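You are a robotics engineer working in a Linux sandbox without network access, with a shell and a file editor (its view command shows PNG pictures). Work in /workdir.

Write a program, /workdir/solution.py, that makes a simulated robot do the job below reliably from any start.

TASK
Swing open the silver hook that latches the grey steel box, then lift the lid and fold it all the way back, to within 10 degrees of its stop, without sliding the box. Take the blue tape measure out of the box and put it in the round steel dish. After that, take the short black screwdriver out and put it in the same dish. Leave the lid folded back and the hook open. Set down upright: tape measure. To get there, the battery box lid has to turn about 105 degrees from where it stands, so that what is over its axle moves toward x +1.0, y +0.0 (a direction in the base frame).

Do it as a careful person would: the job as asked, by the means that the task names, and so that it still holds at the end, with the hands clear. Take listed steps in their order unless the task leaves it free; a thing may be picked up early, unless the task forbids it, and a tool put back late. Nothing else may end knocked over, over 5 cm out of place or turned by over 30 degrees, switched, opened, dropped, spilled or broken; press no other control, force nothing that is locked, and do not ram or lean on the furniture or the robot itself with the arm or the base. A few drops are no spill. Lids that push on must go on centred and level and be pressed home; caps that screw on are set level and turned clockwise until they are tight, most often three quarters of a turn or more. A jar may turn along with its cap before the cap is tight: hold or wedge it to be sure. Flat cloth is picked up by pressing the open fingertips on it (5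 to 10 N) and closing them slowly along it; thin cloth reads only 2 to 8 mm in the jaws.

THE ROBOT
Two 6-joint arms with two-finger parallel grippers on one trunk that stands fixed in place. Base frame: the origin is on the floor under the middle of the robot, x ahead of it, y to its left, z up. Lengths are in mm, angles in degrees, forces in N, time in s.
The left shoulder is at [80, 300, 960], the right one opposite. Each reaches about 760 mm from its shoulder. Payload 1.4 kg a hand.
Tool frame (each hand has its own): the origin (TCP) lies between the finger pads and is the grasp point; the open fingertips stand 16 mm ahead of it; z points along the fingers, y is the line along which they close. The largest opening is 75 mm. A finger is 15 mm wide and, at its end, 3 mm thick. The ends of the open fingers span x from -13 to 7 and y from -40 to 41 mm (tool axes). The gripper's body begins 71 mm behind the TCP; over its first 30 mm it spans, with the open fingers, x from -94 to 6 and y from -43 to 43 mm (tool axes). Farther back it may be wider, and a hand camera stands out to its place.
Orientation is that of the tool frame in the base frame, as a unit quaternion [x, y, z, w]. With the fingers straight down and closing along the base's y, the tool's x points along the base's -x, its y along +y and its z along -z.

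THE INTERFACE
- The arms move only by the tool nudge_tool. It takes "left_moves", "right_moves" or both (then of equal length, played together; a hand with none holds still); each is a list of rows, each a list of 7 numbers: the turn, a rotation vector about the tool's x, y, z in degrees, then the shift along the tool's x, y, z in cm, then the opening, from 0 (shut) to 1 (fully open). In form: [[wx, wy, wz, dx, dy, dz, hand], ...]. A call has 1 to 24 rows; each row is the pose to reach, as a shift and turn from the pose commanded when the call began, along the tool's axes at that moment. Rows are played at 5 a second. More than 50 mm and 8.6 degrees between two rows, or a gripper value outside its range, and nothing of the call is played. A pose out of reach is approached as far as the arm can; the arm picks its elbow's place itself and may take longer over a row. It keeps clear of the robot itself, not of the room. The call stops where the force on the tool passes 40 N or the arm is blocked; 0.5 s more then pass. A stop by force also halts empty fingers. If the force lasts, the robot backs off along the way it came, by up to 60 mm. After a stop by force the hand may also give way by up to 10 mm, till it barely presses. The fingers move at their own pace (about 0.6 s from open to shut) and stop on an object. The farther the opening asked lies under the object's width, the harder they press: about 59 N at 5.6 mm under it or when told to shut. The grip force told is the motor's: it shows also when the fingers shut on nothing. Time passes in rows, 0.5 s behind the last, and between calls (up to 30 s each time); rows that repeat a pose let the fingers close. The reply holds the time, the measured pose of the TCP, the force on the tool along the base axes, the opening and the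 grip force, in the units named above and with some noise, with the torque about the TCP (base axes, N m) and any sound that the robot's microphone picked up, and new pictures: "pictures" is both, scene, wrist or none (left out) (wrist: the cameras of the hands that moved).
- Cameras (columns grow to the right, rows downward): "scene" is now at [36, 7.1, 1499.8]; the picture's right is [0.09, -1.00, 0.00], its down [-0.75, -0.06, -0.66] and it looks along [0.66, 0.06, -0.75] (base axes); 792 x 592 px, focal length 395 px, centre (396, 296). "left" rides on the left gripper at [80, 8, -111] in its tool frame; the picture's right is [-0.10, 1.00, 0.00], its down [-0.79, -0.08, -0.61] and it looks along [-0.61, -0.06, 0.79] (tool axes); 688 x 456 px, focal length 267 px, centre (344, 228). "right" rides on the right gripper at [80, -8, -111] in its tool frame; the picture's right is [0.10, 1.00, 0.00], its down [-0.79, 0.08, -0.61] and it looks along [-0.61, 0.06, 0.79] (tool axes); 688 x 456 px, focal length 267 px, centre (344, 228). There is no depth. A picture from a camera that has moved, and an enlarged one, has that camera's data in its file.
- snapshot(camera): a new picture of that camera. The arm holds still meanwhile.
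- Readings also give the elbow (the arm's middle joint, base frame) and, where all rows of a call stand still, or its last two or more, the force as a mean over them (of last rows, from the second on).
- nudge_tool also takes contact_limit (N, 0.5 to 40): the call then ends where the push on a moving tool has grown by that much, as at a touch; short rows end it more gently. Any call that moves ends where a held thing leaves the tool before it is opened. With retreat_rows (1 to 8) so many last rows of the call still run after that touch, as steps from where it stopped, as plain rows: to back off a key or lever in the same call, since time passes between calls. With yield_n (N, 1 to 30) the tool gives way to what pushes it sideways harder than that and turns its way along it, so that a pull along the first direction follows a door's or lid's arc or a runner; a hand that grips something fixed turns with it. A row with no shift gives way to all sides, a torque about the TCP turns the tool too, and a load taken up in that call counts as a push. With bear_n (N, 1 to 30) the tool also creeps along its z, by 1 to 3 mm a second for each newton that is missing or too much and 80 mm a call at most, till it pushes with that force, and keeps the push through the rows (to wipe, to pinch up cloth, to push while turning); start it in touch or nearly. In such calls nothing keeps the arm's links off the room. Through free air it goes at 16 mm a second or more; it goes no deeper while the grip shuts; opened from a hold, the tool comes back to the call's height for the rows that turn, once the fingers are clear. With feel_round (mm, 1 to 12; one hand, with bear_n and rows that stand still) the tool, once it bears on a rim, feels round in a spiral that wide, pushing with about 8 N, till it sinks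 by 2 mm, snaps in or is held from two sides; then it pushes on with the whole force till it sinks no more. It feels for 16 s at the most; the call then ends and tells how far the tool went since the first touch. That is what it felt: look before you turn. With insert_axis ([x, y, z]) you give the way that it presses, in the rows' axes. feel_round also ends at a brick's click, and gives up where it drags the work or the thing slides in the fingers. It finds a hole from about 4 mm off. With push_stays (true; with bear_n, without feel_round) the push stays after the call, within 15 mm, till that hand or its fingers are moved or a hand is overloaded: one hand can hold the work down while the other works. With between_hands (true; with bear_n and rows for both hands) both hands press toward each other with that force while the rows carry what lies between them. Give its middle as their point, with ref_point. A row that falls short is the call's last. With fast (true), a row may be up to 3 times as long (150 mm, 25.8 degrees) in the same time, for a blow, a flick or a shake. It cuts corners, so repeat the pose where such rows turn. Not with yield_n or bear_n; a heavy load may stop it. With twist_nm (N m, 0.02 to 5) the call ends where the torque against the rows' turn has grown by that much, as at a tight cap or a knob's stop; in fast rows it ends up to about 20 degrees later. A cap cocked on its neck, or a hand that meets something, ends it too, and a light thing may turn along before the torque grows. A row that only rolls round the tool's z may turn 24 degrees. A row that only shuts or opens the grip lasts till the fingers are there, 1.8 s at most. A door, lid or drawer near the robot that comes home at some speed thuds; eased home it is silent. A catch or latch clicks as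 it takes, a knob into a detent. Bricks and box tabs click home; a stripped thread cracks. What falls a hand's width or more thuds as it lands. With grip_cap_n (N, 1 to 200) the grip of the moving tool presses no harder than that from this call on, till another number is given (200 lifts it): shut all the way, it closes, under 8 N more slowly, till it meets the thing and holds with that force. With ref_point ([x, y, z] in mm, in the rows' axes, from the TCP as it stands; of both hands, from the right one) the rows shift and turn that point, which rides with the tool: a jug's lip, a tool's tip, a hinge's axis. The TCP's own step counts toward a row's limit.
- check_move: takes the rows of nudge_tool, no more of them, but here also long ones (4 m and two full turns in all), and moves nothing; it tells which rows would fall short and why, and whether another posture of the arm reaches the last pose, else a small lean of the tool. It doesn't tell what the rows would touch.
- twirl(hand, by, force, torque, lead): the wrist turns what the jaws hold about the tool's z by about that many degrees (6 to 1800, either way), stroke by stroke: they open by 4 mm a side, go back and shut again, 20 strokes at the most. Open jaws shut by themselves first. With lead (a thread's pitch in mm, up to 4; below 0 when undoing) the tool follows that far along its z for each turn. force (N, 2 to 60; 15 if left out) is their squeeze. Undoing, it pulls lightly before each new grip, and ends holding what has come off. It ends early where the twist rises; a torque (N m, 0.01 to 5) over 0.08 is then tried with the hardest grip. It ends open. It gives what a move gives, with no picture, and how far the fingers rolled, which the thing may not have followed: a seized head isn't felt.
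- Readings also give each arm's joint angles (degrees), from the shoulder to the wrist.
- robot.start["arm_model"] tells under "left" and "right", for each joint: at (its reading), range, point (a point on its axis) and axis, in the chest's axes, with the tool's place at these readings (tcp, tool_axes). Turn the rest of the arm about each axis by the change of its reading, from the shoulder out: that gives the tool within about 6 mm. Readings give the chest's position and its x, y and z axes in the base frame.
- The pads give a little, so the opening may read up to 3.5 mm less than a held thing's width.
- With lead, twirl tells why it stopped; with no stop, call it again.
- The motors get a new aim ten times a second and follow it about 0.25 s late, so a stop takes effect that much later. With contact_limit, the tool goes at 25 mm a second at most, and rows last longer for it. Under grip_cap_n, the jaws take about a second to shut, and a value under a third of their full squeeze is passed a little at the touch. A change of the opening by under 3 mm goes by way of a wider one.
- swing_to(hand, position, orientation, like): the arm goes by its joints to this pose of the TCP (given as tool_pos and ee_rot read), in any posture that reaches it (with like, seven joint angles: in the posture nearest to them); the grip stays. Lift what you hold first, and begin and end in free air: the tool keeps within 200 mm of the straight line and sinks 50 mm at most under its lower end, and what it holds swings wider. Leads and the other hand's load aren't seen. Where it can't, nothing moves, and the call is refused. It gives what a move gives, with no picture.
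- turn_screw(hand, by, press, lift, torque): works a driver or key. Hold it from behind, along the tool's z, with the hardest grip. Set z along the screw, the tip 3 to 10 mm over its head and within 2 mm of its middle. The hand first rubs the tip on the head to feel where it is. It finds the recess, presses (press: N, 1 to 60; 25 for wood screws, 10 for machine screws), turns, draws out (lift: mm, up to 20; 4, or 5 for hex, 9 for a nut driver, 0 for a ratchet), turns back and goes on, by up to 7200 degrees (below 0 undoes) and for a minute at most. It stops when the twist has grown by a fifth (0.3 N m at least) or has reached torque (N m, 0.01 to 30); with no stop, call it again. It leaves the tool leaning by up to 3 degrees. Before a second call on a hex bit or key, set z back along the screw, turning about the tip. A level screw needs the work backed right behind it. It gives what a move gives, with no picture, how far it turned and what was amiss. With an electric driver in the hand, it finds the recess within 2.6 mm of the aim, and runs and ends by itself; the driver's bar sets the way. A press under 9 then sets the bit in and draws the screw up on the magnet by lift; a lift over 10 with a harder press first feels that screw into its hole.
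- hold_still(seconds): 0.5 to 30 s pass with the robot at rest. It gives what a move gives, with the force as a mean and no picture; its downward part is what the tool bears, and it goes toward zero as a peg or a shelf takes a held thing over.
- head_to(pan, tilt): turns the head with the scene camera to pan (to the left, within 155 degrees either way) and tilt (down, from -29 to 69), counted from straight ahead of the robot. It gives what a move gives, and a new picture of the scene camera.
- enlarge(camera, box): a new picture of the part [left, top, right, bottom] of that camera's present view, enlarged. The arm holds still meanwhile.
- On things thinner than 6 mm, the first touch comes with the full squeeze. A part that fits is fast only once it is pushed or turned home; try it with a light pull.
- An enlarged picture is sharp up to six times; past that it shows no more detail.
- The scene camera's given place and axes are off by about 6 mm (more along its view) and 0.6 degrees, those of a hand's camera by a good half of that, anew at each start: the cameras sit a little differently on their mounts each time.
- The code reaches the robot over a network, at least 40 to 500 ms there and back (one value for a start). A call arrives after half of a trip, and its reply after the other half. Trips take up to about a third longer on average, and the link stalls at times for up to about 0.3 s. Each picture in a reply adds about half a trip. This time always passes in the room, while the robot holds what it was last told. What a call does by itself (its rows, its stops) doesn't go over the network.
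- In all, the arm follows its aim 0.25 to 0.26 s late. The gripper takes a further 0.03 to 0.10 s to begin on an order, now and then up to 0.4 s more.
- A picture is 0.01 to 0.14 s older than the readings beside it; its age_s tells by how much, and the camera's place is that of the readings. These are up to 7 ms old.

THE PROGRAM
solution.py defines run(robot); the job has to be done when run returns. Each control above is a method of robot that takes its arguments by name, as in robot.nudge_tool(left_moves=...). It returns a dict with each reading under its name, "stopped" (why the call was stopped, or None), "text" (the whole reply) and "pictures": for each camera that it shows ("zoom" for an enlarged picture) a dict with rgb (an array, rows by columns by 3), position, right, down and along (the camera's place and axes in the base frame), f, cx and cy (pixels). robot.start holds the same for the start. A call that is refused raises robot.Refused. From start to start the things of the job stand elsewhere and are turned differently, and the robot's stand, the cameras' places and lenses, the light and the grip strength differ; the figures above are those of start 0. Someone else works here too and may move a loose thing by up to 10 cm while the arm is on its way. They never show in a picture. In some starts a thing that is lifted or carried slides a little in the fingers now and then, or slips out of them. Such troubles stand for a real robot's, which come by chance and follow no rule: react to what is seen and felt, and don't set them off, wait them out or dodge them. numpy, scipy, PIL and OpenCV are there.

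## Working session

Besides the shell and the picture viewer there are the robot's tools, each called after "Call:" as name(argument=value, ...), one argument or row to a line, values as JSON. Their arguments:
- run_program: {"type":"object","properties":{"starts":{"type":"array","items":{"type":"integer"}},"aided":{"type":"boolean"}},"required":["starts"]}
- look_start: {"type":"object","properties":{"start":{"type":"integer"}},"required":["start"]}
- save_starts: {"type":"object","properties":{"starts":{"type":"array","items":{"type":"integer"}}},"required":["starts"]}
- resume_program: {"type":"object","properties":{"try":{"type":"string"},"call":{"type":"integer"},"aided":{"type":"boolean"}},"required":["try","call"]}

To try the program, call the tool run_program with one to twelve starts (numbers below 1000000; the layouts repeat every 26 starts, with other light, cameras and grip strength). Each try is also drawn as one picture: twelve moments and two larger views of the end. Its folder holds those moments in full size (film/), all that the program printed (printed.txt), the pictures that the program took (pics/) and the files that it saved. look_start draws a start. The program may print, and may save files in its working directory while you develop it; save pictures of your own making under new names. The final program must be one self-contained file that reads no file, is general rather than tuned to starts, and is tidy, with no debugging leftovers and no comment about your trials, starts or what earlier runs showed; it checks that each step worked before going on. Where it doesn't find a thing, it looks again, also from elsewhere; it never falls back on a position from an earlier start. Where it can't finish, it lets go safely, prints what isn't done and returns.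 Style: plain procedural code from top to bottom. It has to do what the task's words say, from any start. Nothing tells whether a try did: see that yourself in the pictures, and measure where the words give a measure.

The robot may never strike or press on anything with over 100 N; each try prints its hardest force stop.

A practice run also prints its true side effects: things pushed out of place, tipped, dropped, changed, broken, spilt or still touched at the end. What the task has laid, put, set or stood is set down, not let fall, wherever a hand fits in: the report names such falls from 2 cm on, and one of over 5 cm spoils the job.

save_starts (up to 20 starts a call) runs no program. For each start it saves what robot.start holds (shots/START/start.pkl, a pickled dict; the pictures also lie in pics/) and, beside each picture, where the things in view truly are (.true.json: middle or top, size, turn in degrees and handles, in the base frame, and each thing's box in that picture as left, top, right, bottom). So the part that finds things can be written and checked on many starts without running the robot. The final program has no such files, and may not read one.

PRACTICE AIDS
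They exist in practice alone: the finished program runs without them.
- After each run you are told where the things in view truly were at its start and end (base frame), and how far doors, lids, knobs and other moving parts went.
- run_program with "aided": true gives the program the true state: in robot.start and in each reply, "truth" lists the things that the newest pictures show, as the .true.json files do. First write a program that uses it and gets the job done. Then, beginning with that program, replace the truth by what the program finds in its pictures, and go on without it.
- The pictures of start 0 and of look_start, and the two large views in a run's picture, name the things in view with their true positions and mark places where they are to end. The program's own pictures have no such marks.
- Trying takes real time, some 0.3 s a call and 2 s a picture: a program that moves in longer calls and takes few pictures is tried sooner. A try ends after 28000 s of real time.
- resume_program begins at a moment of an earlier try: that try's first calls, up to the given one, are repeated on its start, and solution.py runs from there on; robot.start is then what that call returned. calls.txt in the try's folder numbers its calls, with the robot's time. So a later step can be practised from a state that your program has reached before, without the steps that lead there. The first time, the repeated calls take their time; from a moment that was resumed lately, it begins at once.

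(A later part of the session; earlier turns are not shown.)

```bash
cd /workdir/dev; cat p55_things.py p6_move.py p7_look.py
```

```text
# ---------------------------------------------------------------- finding the dish and the loose things

def circle(radius, count):
    angles = np.arange(count) * 2 * np.pi / count
    return radius * np.c_[np.cos(angles), np.sin(angles)]


def on_driver_axis(x):
    """The screwdriver rests on its tapered handle, so that its tip points a little downward."""
    return np.array([x, 0.0, 17.0 - 0.125 * (x + 33)])


TAPE_HALF = [(33, 0), (35.5, 3), (35.8, 18), (35, 31), (33.6, 42), (30.5, 50.5), (26, 57), (19.5, 62), (11, 65), (3, 66)]
TAPE_PROFILE = np.array(TAPE_HALF + [(-x, z) for x, z in TAPE_HALF[::-1]], float)
TAPE_DISC = circle(26, 24) + (0, 31)
DRIVER_PROFILE = [(-47.5, 7), (-45, 13), (-40, 17.3), (-27, 17.3), (-16, 16), (2, 13.8), (5, 9)]
THING_HULLS = {TAPE: np.vstack([np.insert(ring, 1, side * y, axis=1) for ring, y in ((TAPE_PROFILE, 13.8), (TAPE_DISC, 16.3)) for side in (1, -1)]),
               DRIVER: np.vstack([circle(r, 16) @ np.eye(3)[1:] + on_driver_axis(x) for x, r in DRIVER_PROFILE])}


def thing_edges(name, eye, spacing=4.0):
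    """Edge samples of a thing as it is seen from a point, in its own frame."""
    rays = THING_HULLS[name] - eye
    look = unit(rays.mean(axis=0))
    right = unit(np.cross(look, (0.3, 0.9, 0.1)))
    flat = rays @ np.array([right, np.cross(look, right)]).T / (rays @ look)[:, None]
    ring = THING_HULLS[name][cv2.convexHull(flat.astype(np.float32), returnPoints=False)[:, 0]]
    steps = np.roll(ring, -1, axis=0) - ring
    lengths = norm(np.cross(steps, look))
    ends = np.cumsum(lengths)
    marks = np.arange(spacing / 2, ends[-1], spacing)
    k = np.searchsorted(ends, marks)
    parts = [np.c_[ring[k] + steps[k] * (1 - (ends[k] - marks) / lengths[k])[:, None], unit(steps[k]), np.full(len(k), STEP)]]
    if name == DRIVER:
        side = 2.5 * unit(np.cross((1, 0, 0), look))
        shaft = np.array([on_driver_axis(6 + 10 * max(look[0], 0)), on_driver_axis(44)])
        parts += [outline(shaft + side, STEP, spacing), outline(shaft - side, STEP, spacing)]
    elif abs(look[1]) > 0.35:
        parts.append(outline(np.insert(TAPE_DISC, 1, -15 * np.sign(look[1]), axis=1)[::int(spacing / 4)], STEP, 2 * spacing, True))
    return np.vstack(parts)


def support_height(world, places):
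    """Height of what a thing rests on at some places: the box's floor, the dish's or the bench."""
    u, v = np.moveaxis((places - world["box"][:2, 3]) @ world["box"][:2, :2], -1, 0)
    height = np.where((np.abs(u) < 100) & (np.abs(v) < 195), BOX_FLOOR, TABLE)
    return height if world["dish"] is None else np.where(norm(places - world["dish"]) < DISH_RADIUS, DISH_FLOOR, height)


def resting(world, pose):
    return frame(pose[:3, :3], (*pose[:2, 3], support_height(world, pose[:2, 3])))


def unshaded(world, eye, points):
    """Which points (base frame) are not hidden from an eye by the box or by the dish's wall."""
    to_box = inv(world["box"])
    seen = ~shaded(apply(to_box, eye), apply(to_box, points), box_blocks(world["lid"]))
    if world["dish"] is not None:
        share = (DISH_RIM - points[:, 2:]) / np.maximum(eye[2] - points[:, 2:], 1)
        at_rim = points[:, :2] + (eye[:2] - points[:, :2]) * share
        seen &= (norm(points[:, :2] - world["dish"]) > 66) | (share[:, 0] < 0) | (norm(at_rim - world["dish"]) < 70)
    return seen


def thing_guesses(world, view, name, middle, half):
    """Places and turns at which the picture shows an outline like a thing's, within a rectangle of the box frame."""
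    eye, step = view["pose"][:3, 3], 4.0
    blur = 0.6 * step * view["f"] / norm(apply(world["box"], (*middle, TABLE)) - eye)
    channels = [cv2.GaussianBlur(view[key], (0, 0), blur) for key in ("light", "warm")]
    slopes = np.dstack([cv2.Sobel(channel, cv2.CV_32F, dx, 1 - dx, ksize=1) * blur for channel in channels for dx in (1, 0)])
    fine = combinations(*[(np.arange(12) - 5.5) * step] * 2)
    fine = np.c_[fine, 0 * fine[:, 0]] @ world["box"][:3, :3].T
    cells = combinations(*[m + 12 * step * (np.arange(n) - (n - 1) / 2) for m, n in zip(middle, np.ceil(np.divide(half, 6 * step)))])
    guesses = []
    for cell in apply(world["box"], np.c_[cells, 0 * cells[:, 0]]):
        places = cell + fine
        places[:, 2] = support_height(world, places[:, :2])
        centres = places + (0, 0, 25)
        usable = unshaded(world, eye, centres) & in_sight(view, project(view, centres)) & (wall_distance(world, centres) > 13)
        if not usable.any():
            continue
        places, scores = places[usable], []
        turns = np.arange(0, 180 if name == TAPE else 360, 15)
        for turn in turns:
            pose = flat_frame(0, 0, turn)
            edges = moved(pose, thing_edges(name, apply(inv(pose), eye - places.mean(axis=0)), 8.0))
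            pix = project(view, places[:, None] + edges[:, :3])
            along = unit(project(view, places[0] + edges[:, :3] + edges[:, 3:6]) - pix[0]).astype(np.float32)
            slope = sample(slopes, pix)
            across = np.hypot(*(slope[..., k] * along[:, 1] - slope[..., k + 1] * along[:, 0] for k in (0, 2)))
            lengthwise = np.hypot(*(slope[..., k] * along[:, 0] + slope[..., k + 1] * along[:, 1] for k in (0, 2)))
            scores.append(((across - lengthwise) / (across + lengthwise + 0.08) * in_sight(view, pix)).mean(axis=1))
        k, i = np.unravel_index(np.argmax(scores), (len(turns), len(places)))
        guesses.append((scores[k][i], places[i, 0], places[i, 1], turns[k]))
    return [guess[1:] for guess in sorted(guesses, reverse=True)[:4]]


def fit_thing(world, view, name, pose_of, sigma):
    """Fits the pose pose_of(x) of a thing, with x about zero. Returns the pose and how sure the fit is (0 to 1)."""
    eye, to_camera, shape = view["pose"][:3, 3], inv(view["pose"]), {}
    view = coarser(view, 1.1 * norm(pose_of(np.zeros(len(sigma)))[:3, 3] - eye))

    def model(x, with_visibility):
        pose = pose_of(x)
        if with_visibility:
            shape["edges"] = thing_edges(name, apply(inv(pose), eye), 4.0)
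        return moved(to_camera @ pose, shape["edges"]), with_visibility and unshaded(world, eye, apply(pose, shape["edges"][:, :3]))

    x, share, count, _ = fit_edges(view, model, np.zeros(len(sigma)), sigma)
    return pose_of(x), share * min(1.0, count / 28)


def colours_fit(world, view, name, pose):
    """Whether the picture is black with some blue where the tape measure would be, or plain black for the screwdriver."""
    inner = apply(pose, THING_HULLS[name].mean(axis=0) + 1.04 * (THING_HULLS[name] - THING_HULLS[name].mean(axis=0)))
    inner = inner[unshaded(world, view["pose"][:3, 3], inner)]
    mask = np.zeros_like(view["hidden"])
    if len(inner) > 2:
        cv2.fillConvexPoly(mask, cv2.convexHull(project(view, inner).astype(np.int32)), 1)
    warm = view["warm"][mask > view["hidden"]]
    return len(warm) > 30 and (np.mean(warm < np.percentile(warm, 70) - 0.42) > 0.012) == (name == TAPE)


def find_thing(world, view, name, middle, half):
    """The pose of a thing that rests within a rectangle of the box frame, or None if the picture doesn't show it."""
    best, least = None, 0.68
    for x, y, turn in thing_guesses(world, view, name, middle, half):
        height = float(support_height(world, np.array([x, y])))
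        for flip in (0, 180) if name == DRIVER else (0,):
            start = flat_frame(x, y, turn, height) @ turn_about(np.array([-21.0, 0, 0]), (0, 0, flip))
            pose, sure = fit_thing(world, view, name, lambda d: nudged(start, np.r_[0, 0, d[0], d[1:]]), [8, 3, 3, 1])
            if sure > least and colours_fit(world, view, name, pose):
                best, least = resting(world, pose), sure
    return best


def dish_edges():
    rings = ((DISH_RADIUS - 0.5, DISH_RIM - 1, STEP), (62, DISH_FLOOR, LINE))
    return np.vstack([outline(np.insert(circle(radius, 60), 2, height, axis=1), kind, 10, True) for radius, height, kind in rings])


def dish_guesses(view, middle, half):
    """Places at which a ring as wide as the dish's rim shows, in a square round a point."""
    cell = 3.0
    x, y, light, warm, seen = top_view(view, DISH_RIM, middle, half + DISH_RADIUS, cell)
    offsets = np.stack(np.meshgrid(*[np.arange(-27, 28) * cell] * 2, indexing="ij"), axis=-1)
    ring = np.abs(norm(offsets) - DISH_RADIUS) < 1.3 * cell
    slopes = np.array([[cv2.Sobel(cv2.GaussianBlur(channel, (0, 0), 1.0), cv2.CV_32F, dy, dx, ksize=3) for dx, dy in ((1, 0), (0, 1))] for channel in (light, warm)])
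    doubled = ((slopes[:, 0] + 1j * slopes[:, 1]) ** 2).sum(axis=0)
    doubled *= seen / (np.abs(doubled) + 0.05)
    kernel = ring * np.exp(2j * np.arctan2(offsets[..., 1], offsets[..., 0])) / ring.sum()
    score = cv2.filter2D(doubled.real.astype(np.float32), -1, kernel.real) + cv2.filter2D(doubled.imag.astype(np.float32), -1, kernel.imag)
    return [np.array([x[i, j], y[i, j]]) for i, j in peaks_of(score, 3, 15)]


def find_dish(world, view, middle, half):
    """The middle of the dish, sought in a square round a point, or None."""
    edges, eye, best, least = dish_edges(), view["pose"][:3, 3], None, 0.7

    def model(place, with_visibility):
        placed = moved(frame(None, place), edges)
        return moved(inv(view["pose"]), placed), with_visibility and unshaded(dict(world, dish=place[:2]), eye, placed[:, :3])

    for guess in dish_guesses(view, middle, half):
        place, share, count, _ = fit_edges(coarser(view, norm(eye - (*guess, TABLE))), model, (*guess, 0), (4, 4, 2))
        if share > least and count > 35:
            best, least = place[:2], share
    return best

# ---------------------------------------------------------------- moving the arms

FULL_OPENING = 75.0
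PARKED = np.array([-120.0, 8.0, 80.0, 78.0, 90.0, 0.0])
JOINT_PLAY = np.array([0.2, 0.2, 0.35, 0.35, 0.25, 0.25])


def take_in(rig, reply):
    """Keeps the newest readings."""
    for hand in SIDE:
        if hand + "_tool_pos" in reply:
            rig["read"][hand] = frame(Rotation.from_quat(reply[hand + "_ee_rot"]).as_matrix(), reply[hand + "_tool_pos"])
            rig["width"][hand] = float(reply[hand + "_grip_width"])
            rig["force"][hand] = np.array(reply[hand + "_ft_force"], float)
            rig["world"]["joints"][hand] = np.delete(np.array(reply[hand + "_joint angles"], float), 2)
    return reply


def true_pose(rig, hand):
    """Where the tool is, with the error of the readings that its camera last showed taken out."""
    return nudged(rig["read"][hand], rig["bias"][hand])


def as_read(rig, hand, T):
    return nudged(T, -rig["bias"][hand])


def between(a, b, shares):
    turn = spin_of(b[:3, :3] @ a[:3, :3].T)
    return [frame(spin(turn * s) @ a[:3, :3], a[:3, 3] + s * (b[:3, 3] - a[:3, 3])) for s in shares]


def shifted(T, shift):
    return frame(T[:3, :3], T[:3, 3] + shift)


def play(rig, hand, poses, step=25.0, opening=None, **options):
    """Commands the tool through poses (as the readings count them). Returns the last reply."""
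    if opening is not None:
        rig["opening"][hand] = opening
    rows, last = [], rig["command"][hand]
    for pose in poses:
        count = max(1, norm(pose[:3, 3] - last[:3, 3]) / step, norm(spin_of(pose[:3, :3] @ last[:3, :3].T)) / min(7.5, 2 + step / 4))
        rows += between(last, pose, np.arange(1, np.ceil(count) + 1) / np.ceil(count))
        last = pose
    for first in range(0, len(rows), 22):
        part = rows[first:first + 22]
        steps = [inv(rig["command"][hand]) @ pose for pose in part]
        moves = [[*spin_of(D[:3, :3]).tolist(), *(D[:3, 3] / 10).tolist(), rig["opening"][hand] / FULL_OPENING] for D in steps]
        reply = take_in(rig, rig["robot"].nudge_tool(**{hand + "_moves": moves}, pictures="none", **options))
        rig["command"][hand] = part[-1]
        if reply["stopped"] or norm(part[-1][:3, 3] - rig["read"][hand][:3, 3]) > 25:
            rig["command"][hand] = rig["read"][hand]
            reply["stopped"] = reply["stopped"] or "the arm fell short"
            break
    return reply


def glide(rig, hand, poses, step=15.0, **options):
    """Moves the true tool through poses."""
    return play(rig, hand, [as_read(rig, hand, T) for T in poses], step, **options)


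def set_fingers(rig, hand, opening, rows=3, **options):
    return play(rig, hand, [rig["command"][hand]] * rows, opening=opening, **options)


def settle(rig, hand, T, tolerance=1.2):
    """Works the joints through their friction till the true tool is at T. Only in free air."""
    goal = as_read(rig, hand, T)
    wanted = joints_for(hand, goal)[0]
    for _ in range(5):
        if norm(goal[:3, 3] - rig["read"][hand][:3, 3]) < tolerance:
            return
        now, commanded = joints_for(hand, rig["read"][hand])[0], joints_for(hand, rig["command"][hand])[0]
        way = np.sign(wanted - now)
        lead = np.clip(way * (commanded - now), JOINT_PLAY, 4 * JOINT_PLAY)
        play(rig, hand, [tool_at(hand, np.where(np.abs(wanted - now) > 0.08, wanted + way * lead, commanded))])


def travel(rig, hand, T, step=35.0):
    """Takes the tool to T along a path on which the arm and its load keep clear of everything known."""
    balls = hand_balls(hand, max(rig["opening"][hand], rig["width"][hand]))
    if rig["held"][hand]:
        name, held = rig["held"][hand]
        balls = np.vstack([balls, moved_balls(held, THING_BALLS[name])])
    goal = joints_for(hand, as_read(rig, hand, T))[0]
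    for attempt in range(3):
        start = joints_for(hand, rig["read"][hand])[0]
        path = free_path(rig["world"], hand, start, goal, balls, 28.0 - 6 * attempt)
        if path is None:
            continue
        tools = np.concatenate([tool_at(hand, joint_line(a, b, 0.5)[1:]) for a, b in zip(path, path[1:])])
        poses = [rig["command"][hand]]
        for pose, following in zip(tools, tools[1:]):
            D = inv(poses[-1]) @ following
            if norm(D[:3, 3]) > step or norm(spin_of(D[:3, :3])) > min(7.5, 2 + step / 4):
                poses.append(pose)
        return play(rig, hand, poses[1:] + [tools[-1]], step)
    raise GiveUp(f"the {hand} arm has no free path")


def park(rig, hand):
    """Folds an arm out to its side, clear of the work and of the head's view."""
    if np.abs(rig["world"]["joints"][hand] - PARKED).max() > 5:
        travel(rig, hand, nudged(tool_at(hand, PARKED), rig["bias"][hand]), step=45)


def tool_axes(heading, tilt, roll):
    """Fingers that lean from straight down toward a heading, and are then rolled about themselves."""
    angles = np.stack(np.broadcast_arrays(heading, 180.0 - np.asarray(tilt), roll), axis=-1)
    return Rotation.from_euler("ZYZ", angles.reshape(-1, 3), degrees=True).as_matrix().reshape(angles.shape + (3,))

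# ---------------------------------------------------------------- looking

def head_view(rig, box=None):
    """A new picture from the head, whole or enlarged, with the robot's own parts marked."""
    if box is None:
        view = make_view(rig["robot"].snapshot(camera="scene")["pictures"]["scene"])
    else:
        view = make_view(rig["robot"].enlarge(camera="scene", box=[int(b) for b in box])["pictures"]["zoom"])
    view["pose"] = view["pose"] @ rig["head_error"]
    hide_robot(view, rig["world"], rig["width"])
    return view


def face(rig, point):
    """Turns the head to a point and returns its picture."""
    way = np.asarray(point) - (0, 0, 1500)
    pan, tilt = np.degrees(np.arctan2(way[1], way[0])), np.degrees(np.arctan2(-way[2], norm(way[:2]) - 30))
    reply = take_in(rig, rig["robot"].head_to(pan=float(np.clip(pan, -150, 150)), tilt=float(np.clip(tilt, 0, 68))))
    view = make_view(reply["pictures"]["scene"])
    view["pose"] = view["pose"] @ rig["head_error"]
    hide_robot(view, rig["world"], rig["width"])
    return view


def frame_round(view, points):
    """The part of a picture that holds some points, in the picture's own proportions."""
    size = np.array(view["hidden"].shape[::-1], float)
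    pix = project(view, points)
    half = size / 2 * np.clip(((pix.max(axis=0) - pix.min(axis=0)) / size).max(), 0.2, 1.0)
    middle = np.clip((pix.max(axis=0) + pix.min(axis=0)) / 2, half, size - half)
    return np.r_[middle - half, middle + half]


def view_of(rig, low, high):
    """Turns the head to a block of the box frame and returns an enlarged picture of it."""
    corners = apply(rig["world"]["box"], corners_of(low, high))
    return head_view(rig, frame_round(face(rig, corners.mean(axis=0)), corners))


def hand_view(rig, hand):
    """A new picture from a hand, with the gripper marked and the camera at its best known pose."""
    view = make_view(rig["robot"].snapshot(camera=hand)["pictures"][hand])
    rig["read"][hand] = view["pose"] @ inv(camera_mount(hand))
    view["pose"] = true_pose(rig, hand) @ rig["mount"][hand]
    hide(view, [apply(true_pose(rig, hand), piece) for piece in hand_pieces(rig["width"][hand])], 3)
    if rig["held"][hand]:
        name, held = rig["held"][hand]
        hide(view, [apply(true_pose(rig, hand) @ held, corners_of(*block)) for block in THING_BLOCKS[name]], 4)
    return view


def calibrate_camera(rig, hand, picture):
    """Finds how a hand's camera sits on its mount from the fingers in its picture."""
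    edges = finger_edges(rig["width"][hand])
    x, share, _, _ = fit_edges(make_view(picture), lambda x, _: (moved(inv(nudged(camera_mount(hand), x)), edges), True),
                               np.zeros(6), [0.35, 0.35, 0.35, 2.8, 1.8, 2.8], search=3)
    if share > rig["mount_share"][hand]:
        rig["mount"][hand], rig["mount_share"][hand] = nudged(camera_mount(hand), x), share


def locate_hand(rig, hand, view, doubt=1.0):
    """Corrects a hand's readings, and the pose of its view, by the box's edges. Tells whether they were found."""
    world = rig["world"]
    edges, blocks = box_edges(world["lid"]), box_blocks(world["lid"])
    read, mount, to_box = rig["read"][hand], rig["mount"][hand], inv(world["box"])

    def model(x, with_visibility):
        camera = to_box @ nudged(read, x) @ mount
        return moved(inv(camera), edges), with_visibility and ~shaded(camera[:3, 3], edges[:, :3], blocks)

    for widen in (1.0, 1.0, 1.6):
        x, share, count, errors = fit_edges(view, model, rig["bias"][hand], np.repeat([3.0, 7.0], 3) * doubt * widen)
        if share > 0.72 and count > 40:
            rig["bias"][hand] = x
            view["pose"] = true_pose(rig, hand) @ mount
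            return errors[:3].max() < 1
    return False


def locate_dish(rig, hand, view, box_seen):
    """Finds the dish in a hand's view. Where the box isn't seen, the dish also corrects the hand's lean and height."""
    world, edges = rig["world"], dish_edges()
    doubt = np.array([2.5, 2.5, 0.1, 0.1, 0.1, 6]) * (0.25 if box_seen else 1)

    def model(x, with_visibility):
        camera = nudged(rig["read"][hand], x[2:]) @ rig["mount"][hand]
        placed = moved(frame(None, (*x[:2], 0)), edges)
        return moved(inv(camera), placed), with_visibility and unshaded(dict(world, dish=x[:2]), camera[:3, 3], placed[:, :3])

    for guess in [world["dish"]] + dish_guesses(view, world["dish"], 130):
        x, share, count, _ = fit_edges(view, model, np.r_[guess, rig["bias"][hand]], np.r_[6, 6, doubt])
        if share > 0.7 and count > 35:
            world["dish"], rig["bias"][hand] = x[:2], x[2:]
            view["pose"] = true_pose(rig, hand) @ rig["mount"][hand]
            return True
    return False


def see_again(world, view, name):
    """The pose of a thing at or near the place where it was, or None."""
    last = world["things"][name]
    pose, sure = fit_thing(world, view, name, lambda d: nudged(last, np.r_[0, 0, d[0], d[1:]]), [6, 4, 4, 1])
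    if sure > 0.72 and colours_fit(world, view, name, pose):
        return resting(world, pose)
    return find_thing(world, view, name, apply(inv(world["box"]), last[:3, 3])[:2], (120, 120))


def hook_angle(world, view):
    """The hook's angle in a picture, or None if it isn't clear to see."""
    to_camera, edges = inv(view["pose"]) @ world["box"], hook_edges()
    eye = inv(to_camera)[:3, 3]
    view = coarser(view, 1.8 * norm(eye - HOOK_PIVOT))

    def model(x, with_visibility):
        turned = moved(frame(None, x[1:]) @ hook_frame(x[0]), edges)
        blocks = box_blocks(world["lid"]) + [(frame(None, x[1:]) @ hook_frame(x[0]), *part) for part in HOOK_PARTS]
        return moved(to_camera, turned), with_visibility and ~shaded(eye, turned[:, :3], blocks)

    fits = [fit_edges(view, model, [guess, 0, 0, 0], [4, 0.7, 0.7, 0.7], search=1) for guess in range(0, 80, 10)]
    x, share, count, _ = max(fits, key=lambda fit: fit[1] * min(fit[2], 50))
    return x[0] if share > 0.6 and count > 30 else None
```

```bash
cd /workdir/dev; cat p80_box.py p86_plan.py
```

```text
# ---------------------------------------------------------------- the box

def raise_arms(rig):
    """Lifts both hands straight up, then swings the arms out of the head's view."""
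    for hand in SIDE:
        T = rig["command"][hand]
        play(rig, hand, [shifted(T, UP * max(0.0, 1010 - T[2, 3]))], opening=FULL_OPENING)
        now = joints_for(hand, rig["command"][hand])[0]
        play(rig, hand, list(tool_at(hand, joint_line(now, PARKED, 5)[1:])), 45)


def locate_box(rig, pan):
    """Finds the shut box from the head, turning the head if need be."""
    for turn in (0, -45, 45, -90, 90):
        aim = np.radians(pan + turn)
        fits = find_box(face(rig, (560 * np.cos(aim), 560 * np.sin(aim), 850)))
        if fits[0][2] < 0.72:
            continue
        place = fits[0][0]
        view = face(rig, (place[0], place[1], 850))
        view = head_view(rig, frame_round(view, apply(flat_frame(*place), corners_of((-135, -215, TABLE), (120, 215, 920)))))
        fits = [fit_box_from_head(view, place + (0, 0, flip)) for flip in (0, 180)]
        place, camera, share, _ = max(fits, key=lambda fit: (fit[2] - 0.5) * fit[3])
        if share > 0.7:
            rig["world"]["box"] = flat_frame(*place)
            rig["head_error"] = inv(view["pose"]) @ camera
            return
    raise GiveUp("the box was not found")


def view_of_box(rig):
    return view_of(rig, (-135, -215, TABLE), (180, 215, 1000))


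def plan_hook(world, hand):
    """A sweep of the shut fingertips that pushes the hook's tab round to its stop."""
    box = world["box"]
    options = combinations(range(-60, 61, 10), range(45, 96, 10), range(-20, 61, 20))
    rotations = tool_axes(*options.T)
    tips = finger_points(0, 2.0)
    tips = np.einsum("nij,kj->nki", rotations, tips[tips[:, 2] > -25])
    depth = -113.0 - tips[..., 0].max(axis=1)
    tips[..., 0] += depth[:, None]
    engaged = tips[..., 0] > -120.5
    angles = np.arange(-15.0, HOOK_STOP + 6, 5)
    origins = np.zeros((len(options), len(angles), 3))
    for k, angle in enumerate(angles):
        turn = hook_frame(np.clip(angle, 0, HOOK_STOP))
        normal = turn[:3, 1]
        lead = np.where(engaged, tips @ normal, 1e3)
        weight = np.exp(-(lead - lead.min(axis=1, keepdims=True)) / 1.5)
        touch = (tips * weight[..., None]).sum(axis=1) / weight.sum(axis=1)[:, None]
        touch += normal * (lead.min(axis=1) - touch @ normal)[:, None]
        origins[:, k] = apply(turn, (0, -8.3, 886.0)) - normal * 0.5 * (angle - np.clip(angle, 0, HOOK_STOP)) - touch
    origins[..., 0] = depth[:, None]
    tools = box @ frames(rotations[:, None], origins)
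    room = joints_for(hand, tools)[1].min(axis=1)
    usable = room > 4
    if not usable.any():
        return None
    options, tools, room = options[usable], tools[usable], room[usable]
    balls = hand_balls(hand, 0)
    gap = np.min([clearance(world, hand, tools[:, k], balls[balls[:, 2] < -10], ("hook",)) for k in (0, 9, -1)], axis=0)
    score = np.minimum(gap, 18) + np.minimum(room, 20) / 2 - np.abs(options - (0, 70, 20)) @ (0.15, 0.15, 0.04)
    best = np.argmax(np.where(gap > 7, score, -1e3))
    return {"hand": hand, "score": score[best], "poses": tools[best], "option": options[best]} if gap[best] > 7 else None


def front_look(world, hand, point, near):
    """A pose from which the hand's camera sees much of the box's front round a point, as like the pose near as can be."""
    options = combinations(range(-60, 61, 10), range(20, 61, 10), range(-40, 41, 20), (45, 70), (0, 30))
    tools = world["box"] @ frames(tool_axes(*options[:, :3].T), point + np.c_[-options[:, 3], 0 * options[:, 3], options[:, 4]])
    usable = joints_for(hand, tools)[1] > 6
    options, tools = options[usable], tools[usable]
    gap = clearance(world, hand, tools, hand_balls(hand, FULL_OPENING))
    unlike = norm(spin_of(tools[:, :3, :3] @ near[:3, :3].T))
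    score = np.minimum(gap, 30) - np.abs(options - (0, 40, 0, 45, 0)) @ (0.15, 0.3, 0.1, 0.1, 0.1) - 0.1 * unlike
    if not len(score) or gap[np.argmax(score)] < 15:
        raise GiveUp("the box's front is out of reach")
    return tools[np.argmax(score)]


def look_at_front(rig, hand, point, near):
    """Takes the hand before the box's front and finds its true pose there."""
    set_fingers(rig, hand, FULL_OPENING, 1)
    for shift in ((0, 0, 0), (-10, 40, 10), (-10, -40, 10)):
        travel(rig, hand, front_look(rig["world"], hand, np.add(point, shift), near))
        view = hand_view(rig, hand)
        if locate_hand(rig, hand, view):
            return view
    raise GiveUp("the hand's camera does not find the box")


def come_up_to(rig, hand, pose):
    """Brings the shut fingertips to a pose at the box's front, checking their place by the camera on the way."""
    back = -rig["world"]["box"][:3, 0]
    set_fingers(rig, hand, 0)
    travel(rig, hand, shifted(pose, 45 * back))
    glide(rig, hand, [shifted(pose, 24 * back)])
    locate_hand(rig, hand, hand_view(rig, hand), 0.5)
    settle(rig, hand, shifted(pose, 24 * back))
    glide(rig, hand, [pose], 8)
    settle(rig, hand, pose)


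def open_hook(rig):
    world = rig["world"]
    plan = best_plan([plan_hook(world, hand) for hand in SIDE])
    if plan is None:
        raise GiveUp("the hook is out of reach")
    hand, poses = plan["hand"], plan["poses"]
    look_at_front(rig, hand, (-124, -10, 880), poses[0])
    for attempt in range(4):
        come_up_to(rig, hand, poses[0])
        glide(rig, hand, poses[1:-4], 8)
        lag = np.zeros(3)
        for pose in poses[-4:]:
            lag = np.clip(lag + 0.7 * (pose[:3, 3] - true_pose(rig, hand)[:3, 3]), -12, 12)
            glide(rig, hand, [shifted(pose, lag)], 8)
        glide(rig, hand, [poses[-7], shifted(poses[-7], -45 * world["box"][:3, 0])], 10)
        angle = hook_angle(world, look_at_front(rig, hand, (-124, -20, 875), poses[0]))
        if angle is None:
            park(rig, hand)
            angle = hook_angle(world, view_of_box(rig))
        world["hook"] = np.clip(angle or 0.0, 0, HOOK_STOP)
        if world["hook"] > HOOK_STOP - 5 - 4 * attempt:
            return
    raise GiveUp("the hook does not stay open")


def lid_poses(world, options, angles):
    """Poses at which the shut fingertips lie under the lid's lip, for each option and each angle of the lid."""
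    share = np.clip(angles / LID_TIPPED, 0, 1)
    heading, tilt = (options[:, k:k + 1] + (options[:, k + 3:k + 4] - options[:, k:k + 1]) * share for k in (0, 1))
    axes = tool_axes(heading, tilt, options[:, 2:3])
    lids = np.array([lid_frame(angle) for angle in angles])
    on_lid = lids[:, :3, :3].transpose(0, 2, 1) @ axes
    ends = np.array([(x, side * thick, z) for z, far, thick in FINGER_CUTS[:2] for x in (far, 7) for side in (1, -1)], float)
    u, z = on_lid[..., 0, :] @ ends.T, on_lid[..., 2, :] @ ends.T
    origins = np.stack([-106.5 - u[..., :4].max(axis=-1), 95 - 16 * on_lid[..., 1, 2], 899 - z.max(axis=-1)], axis=-1)
    return world["box"] @ lids @ frames(on_lid, origins)


def plan_lid(world, hand):
    """An arc of the shut fingertips that lifts the lid by its lip and takes it past its balance."""
    options = combinations(range(-60, 61, 10), range(55, 96, 10), (-110, -90, -70, -50, 50, 70, 90, 110), range(-60, 61, 15), range(65, 111, 15))
    options = options[joints_for(hand, lid_poses(world, options, np.zeros(1)))[1][:, 0] > 3]
    angles = np.linspace(0, LID_TIPPED, 6)
    tools = lid_poses(world, options, angles)
    room = joints_for(hand, tools)[1].min(axis=1)
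    slope = np.degrees(np.arccos(np.abs(tools[:, 0, 2, 1]).clip(0, 1)))
    bounds = np.where(room > 3, 0.6 * (np.minimum(room, 15) - 15), -np.inf) - 0.008 * slope ** 2
    bounds -= np.abs(options[:, [0, 3, 4]] - (0, 0, 95)) @ (0.1, 0.04, 0.04)
    balls = hand_balls(hand, 0)

    def rate(batch):
        gaps = [clearance(dict(world, lid=angle), hand, tools[batch, k], balls[balls[:, 2] < -25]) for k, angle in enumerate(angles)]
        return gap_score(np.min(gaps, axis=0), 3, 14)

    best, score = best_of(bounds, rate)
    return None if best is None else {"hand": hand, "score": score, "option": options[best]}


def lid_is_back(rig):
    """Looks whether the lid is at its stop or shut, and where the box now stands."""
    world, view = rig["world"], view_of_box(rig)
    place = np.r_[world["box"][:2, 3], spin_of(world["box"][:3, :3])[2]]
    fits = {angle: fit_box_from_head(view, place, angle, 0.3) for angle in (0.0, LID_STOP)}
    world["lid"] = max(fits, key=lambda angle: fits[angle][2])
    place, camera, share, _ = fits[world["lid"]]
    if share < 0.65:
        raise GiveUp("the box no longer looks as it should")
    world["box"] = flat_frame(*place)
    rig["head_error"] = rig["head_error"] @ inv(view["pose"]) @ camera
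    return world["lid"] == LID_STOP


def open_lid(rig):
    world = rig["world"]
    plan = best_plan([plan_lid(dict(world, joints={hand: PARKED for hand in SIDE}), hand) for hand in SIDE])
    if plan is None:
        raise GiveUp("the lid is out of reach")
    hand = plan["hand"]
    park(rig, OTHER[hand])
    for attempt in range(3):
        poses = lid_poses(world, plan["option"][None], np.linspace(0, LID_TIPPED, 37))[0]
        look_at_front(rig, hand, (-124, 95, 890), poses[0])
        come_up_to(rig, hand, shifted(poses[0], -6 * UP))
        outward = 0.0
        for part in np.array_split(poses, 7):
            spokes = unit(np.cross(np.cross(world["box"][:3, 1], part[:, :3, 3] - apply(world["box"], HINGE)), world["box"][:3, 1]))
            if glide(rig, hand, [shifted(pose, outward * spoke) for pose, spoke in zip(part, spokes)], 11)["stopped"]:
                break
            outward = np.clip(outward + 0.8 * (part[-1, :3, 3] - true_pose(rig, hand)[:3, 3]) @ spokes[-1], -8, 8)
        glide(rig, hand, [true_pose(rig, hand) @ frame(None, (0, 0, -30))])
        world["lid"] = LID_STOP
        park(rig, hand)
        if lid_is_back(rig):
            return
    raise GiveUp("the lid does not open")


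# ---------------------------------------------------------------- planning grips and set-downs

THING_BALLS = {TAPE: np.array([(x, y, z, 0) for x, z in TAPE_PROFILE for y in (-14, 14)]),
               DRIVER: np.array([(*on_driver_axis(x), r) for x, r in ((-32, 16.5), (-22, 15.5), (-9, 13.5), (0, 10), (20, 3), (32, 3), (45, 2.5))])}
GRIP_POINT = {TAPE: np.array([0.0, 0.0, 34.0]), DRIVER: on_driver_axis(-28)}
GRIP_WIDTH = 32.0
PAD = np.array([-4.0, 0.0, 3.0])
APPROACH_OPENING, RELEASE_OPENING = 58.0, 43.0
NEAR, HOVER = 40.0, 95.0
LEANS = combinations((0, 180), (-30, -20, -10, 0, 10, 20, 30, 40, 50, 57, 63))
STOP_COST = 15.0


def fingertips(opening):
    """Corners of the fingers' front halves, as balls in the tool frame."""
    return np.array([(x, side * (opening / 2 + thick), z, 0) for z, far, thick in FINGER_CUTS[:5] for x in (far, 7) for side in (1, -1)])


def moved_balls(T, balls):
    return np.c_[apply(T, balls[:, :3]), balls[:, 3]]


def lowest(poses, balls):
    """Height of the lowest point of some balls, for each pose."""
    return (poses[:, 2, :3] @ balls[:, :3].T - balls[:, 3]).min(axis=1) + poses[:, 2, 3]


def backed_off(tools, distance):
    """Poses from which the tool comes down between or onto something: up, and a little back along the fingers."""
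    y, z = tools[..., :3, 1], tools[..., :3, 2]
    return frames(tools[..., :3, :3], tools[..., :3, 3] + distance * unit(UP - y * y[..., 2:] - 0.4 * z))


def reach_score(hand, tools):
    """How easily the arm reaches poses and the way to them (0 at best, -inf where it does not)."""
    room = np.min([joints_for(hand, backed_off(tools, distance))[1] for distance in (0, HOVER)], axis=0)
    return np.where(room > 3, 0.6 * (np.minimum(room, 15) - 15), -np.inf)


def gap_score(gap, least, wanted):
    return np.where(gap > least, -14 * (np.maximum(wanted - gap, 0) / (wanted - least)) ** 2, -np.inf)


def best_of(bounds, rate):
    """Index and value of the greatest bounds + rate(indices). No rating is above 0, so few are needed."""
    order = np.argsort(-bounds)[:min(900, np.isfinite(bounds).sum())]
    best, value = None, -np.inf
    for first in range(0, len(order), 60):
        batch = order[first:first + 60]
        if bounds[batch[0]] < value + 2:
            break
        values = bounds[batch] + rate(batch)
        if values.max() > value:
            best, value = batch[np.argmax(values)], values.max()
    return best, value


def best_plan(plans):
    return max(filter(None, plans), key=lambda plan: plan["score"], default=None)


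def square_grips(name):
    """Tool poses on a thing, in its own frame, for each lean of the fingers along it."""
    axes = tool_axes(*LEANS.T, 0.0)
    grips = frames(axes, GRIP_POINT[name] - axes @ PAD)
    short = np.maximum(3 - lowest(grips, fingertips(APPROACH_OPENING)), 0) / -axes[:, 2, 2]
    short = np.minimum(short, 6) if name == DRIVER else np.maximum(LEANS[:, 1] - 50, 0)
    return frames(axes, grips[:, :3, 3] - axes[:, :, 2] * short[:, None])


def room_score(world, hand, name, tools, opening):
    """Rates the room that the hand has at some grips or set-downs and on its way there."""
    balls = hand_balls(hand, opening)
    gap = np.min([clearance(world, hand, backed_off(tools, distance), balls, (name, "floor", "dish")) for distance in (0, NEAR, HOVER)], axis=0)
    gap = np.minimum(gap, lowest(tools, palm_balls(hand)) - BOX_FLOOR)
    to_dish = (dish_distance(world, centres_of(tools, balls)) - balls[:, 3]).min(axis=1)
    return gap_score(gap, 3, 18) + gap_score(to_dish, 0, 8) / 2


def best_grip(world, hand, name, pose, onward):
    """The best grip on a thing at a pose, counting the score of what follows for each lean.

    A grip may be somewhat askew: the fingers square the thing as they close.
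    """
    skews = combinations(range(-24, 25, 6), range(-30, 31, 10))
    skewed = frames(Rotation.from_euler("xz", skews, degrees=True).as_matrix(), GRIP_POINT[name]) @ frame(None, -GRIP_POINT[name])
    leans = np.flatnonzero(np.isfinite(onward))
    squares = square_grips(name)[leans]
    tools = (pose @ skewed @ squares[:, None]).reshape(-1, 4, 4)
    short = np.maximum(pose[2, 3] + 3 - lowest(tools, fingertips(APPROACH_OPENING)), 0) / np.maximum(-tools[:, 2, 2], 0.1)
    tools[:, :3, 3] -= tools[:, :3, 2] * short[:, None]
    bounds = (onward[leans, None] - np.abs(LEANS[leans, 1:]) / 20 - skews ** 2 @ (0.02, 0.008)).ravel()
    bounds += reach_score(hand, tools) - np.where(short < 8, 0.15 * short ** 2, np.inf)
    best, score = best_of(bounds, lambda batch: room_score(world, hand, name, tools[batch], APPROACH_OPENING))
    if best is None:
        return None
    lean = leans[best // len(skews)]
    held = frame(None, (0, 0, short[best])) @ inv(squares[best // len(skews)])
    return {"hand": hand, "tool": tools[best], "held": held, "lean": lean, "score": score, "option": np.r_[LEANS[lean], skews[best % len(skews)]]}


def best_set_down(world, hand, name, held, spots):
    """The best way to set a held thing down on one of some spots (poses and their scores), or None."""
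    point, (poses, scores) = GRIP_POINT[name], spots
    skews = combinations((0,), range(-20, 21, 10)) if name == TAPE else combinations(range(-40, 41, 10), range(-30, 31, 10))
    skewed = frames(Rotation.from_euler("xy", skews, degrees=True).as_matrix(), point) @ frame(None, -point) @ inv(held)
    rise = -np.minimum(lowest(skewed, moved_balls(held, THING_BALLS[name])), lowest(skewed, fingertips(RELEASE_OPENING)) - 1)
    skewed[:, 2, 3] += rise
    tools = (poses[:, None] @ skewed).reshape(-1, 4, 4)
    bounds = (scores[:, None] - skews ** 2 @ (0.004, 0.008) - np.where(rise < 11, 0.1 * rise ** 2, np.inf)).ravel()
    best, score = best_of(bounds + reach_score(hand, tools), lambda batch: room_score(world, hand, name, tools[batch], RELEASE_OPENING))
    if best is None:
        return None
    return {"tool": tools[best], "spot": poses[best // len(skews)], "score": score, "option": skews[best % len(skews)]}


def flat_frames(places, yaws, height):
    return frames(Rotation.from_euler("z", yaws[:, None], degrees=True).as_matrix(), np.c_[places, height + 0 * yaws])


def spots_in_dish(world, name):
    """Poses at which a thing can rest in the dish, and their scores. The tape measure stands to one side."""
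    if name == TAPE:
        options = combinations(range(0, 360, 15), (0,), (-32, 32))
    else:
        options = combinations(range(0, 360, 10), range(-10, 16, 5), range(-36, 37, 4))
    poses = flat_frames(0 * options[:, 1:] + world["dish"], options[:, 0], DISH_FLOOR) @ flat_frames(options[:, 1:], 0 * options[:, 0], 0)
    if name == TAPE:
        return poses, 0.08 * ((poses[:, :2, 3] - world["dish"]) @ unit(world["dish"]) - 32)
    scores = 0
    for balls, least in ((THING_BALLS[name], 2), (np.array([(-28, y, 24, 0) for y in (-26, 26)]), 0)):
        centres = centres_of(poses, balls)
        to_tape = blocks_distance(centres, world["things"][TAPE], THING_BLOCKS[TAPE]) - balls[:, 3]
        scores += gap_score((dish_distance(world, centres) - balls[:, 3]).min(axis=1), least, 8) / 2
        scores += gap_score(to_tape.min(axis=1), 3, 12 if least else 24) / 2
    keep = np.argsort(-scores)[:60]
    return poses[keep], scores[keep]


def rests(world, name):
    """Poses in the box and on the bench beside it at which a thing can be put down for a new grip."""
    places = [(-20, -125), (-20, -60), (0, 10), (-110, -275), (-75, -255), (10, -255)]
    options = np.array([(u, v, yaw) for u, v in places for yaw in range(0, 360, 15)], float)
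    poses = world["box"] @ flat_frames(options[:, :2], options[:, 2], np.where(options[:, 1] < -195, TABLE, BOX_FLOOR))
    balls = THING_BALLS[name]
    return poses[(room_distance(world, centres_of(poses, balls), (name, "floor")) - balls[:, 3]).min(axis=1) > 10]


def plan_move(world, name):
    """The next grip on a thing and the spots to take it to: in the dish or, if need be, on the way to it."""
    spots, best = spots_in_dish(world, name), None
    for stops in range(3):
        onward = {}
        for hand in SIDE:
            ways = [best_set_down(world, hand, name, inv(grip), spots) for grip in square_grips(name)]
            onward[hand] = np.array([way["score"] if way else -np.inf for way in ways])

        def best_from(pose):
            return best_plan([best_grip(world, hand, name, pose, onward[hand]) for hand in SIDE])

        plan = best_from(world["things"][name])
        best = best_plan([best, plan and dict(plan, rests=spots if stops else None)])
        if stops == 2 or best and best["score"] > max(scores.max() for scores in onward.values()) - STOP_COST:
            return best
        poses = rests(world, name)
        spots = poses, np.array([plan["score"] - STOP_COST if plan else -np.inf for plan in map(best_from, poses)])
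```

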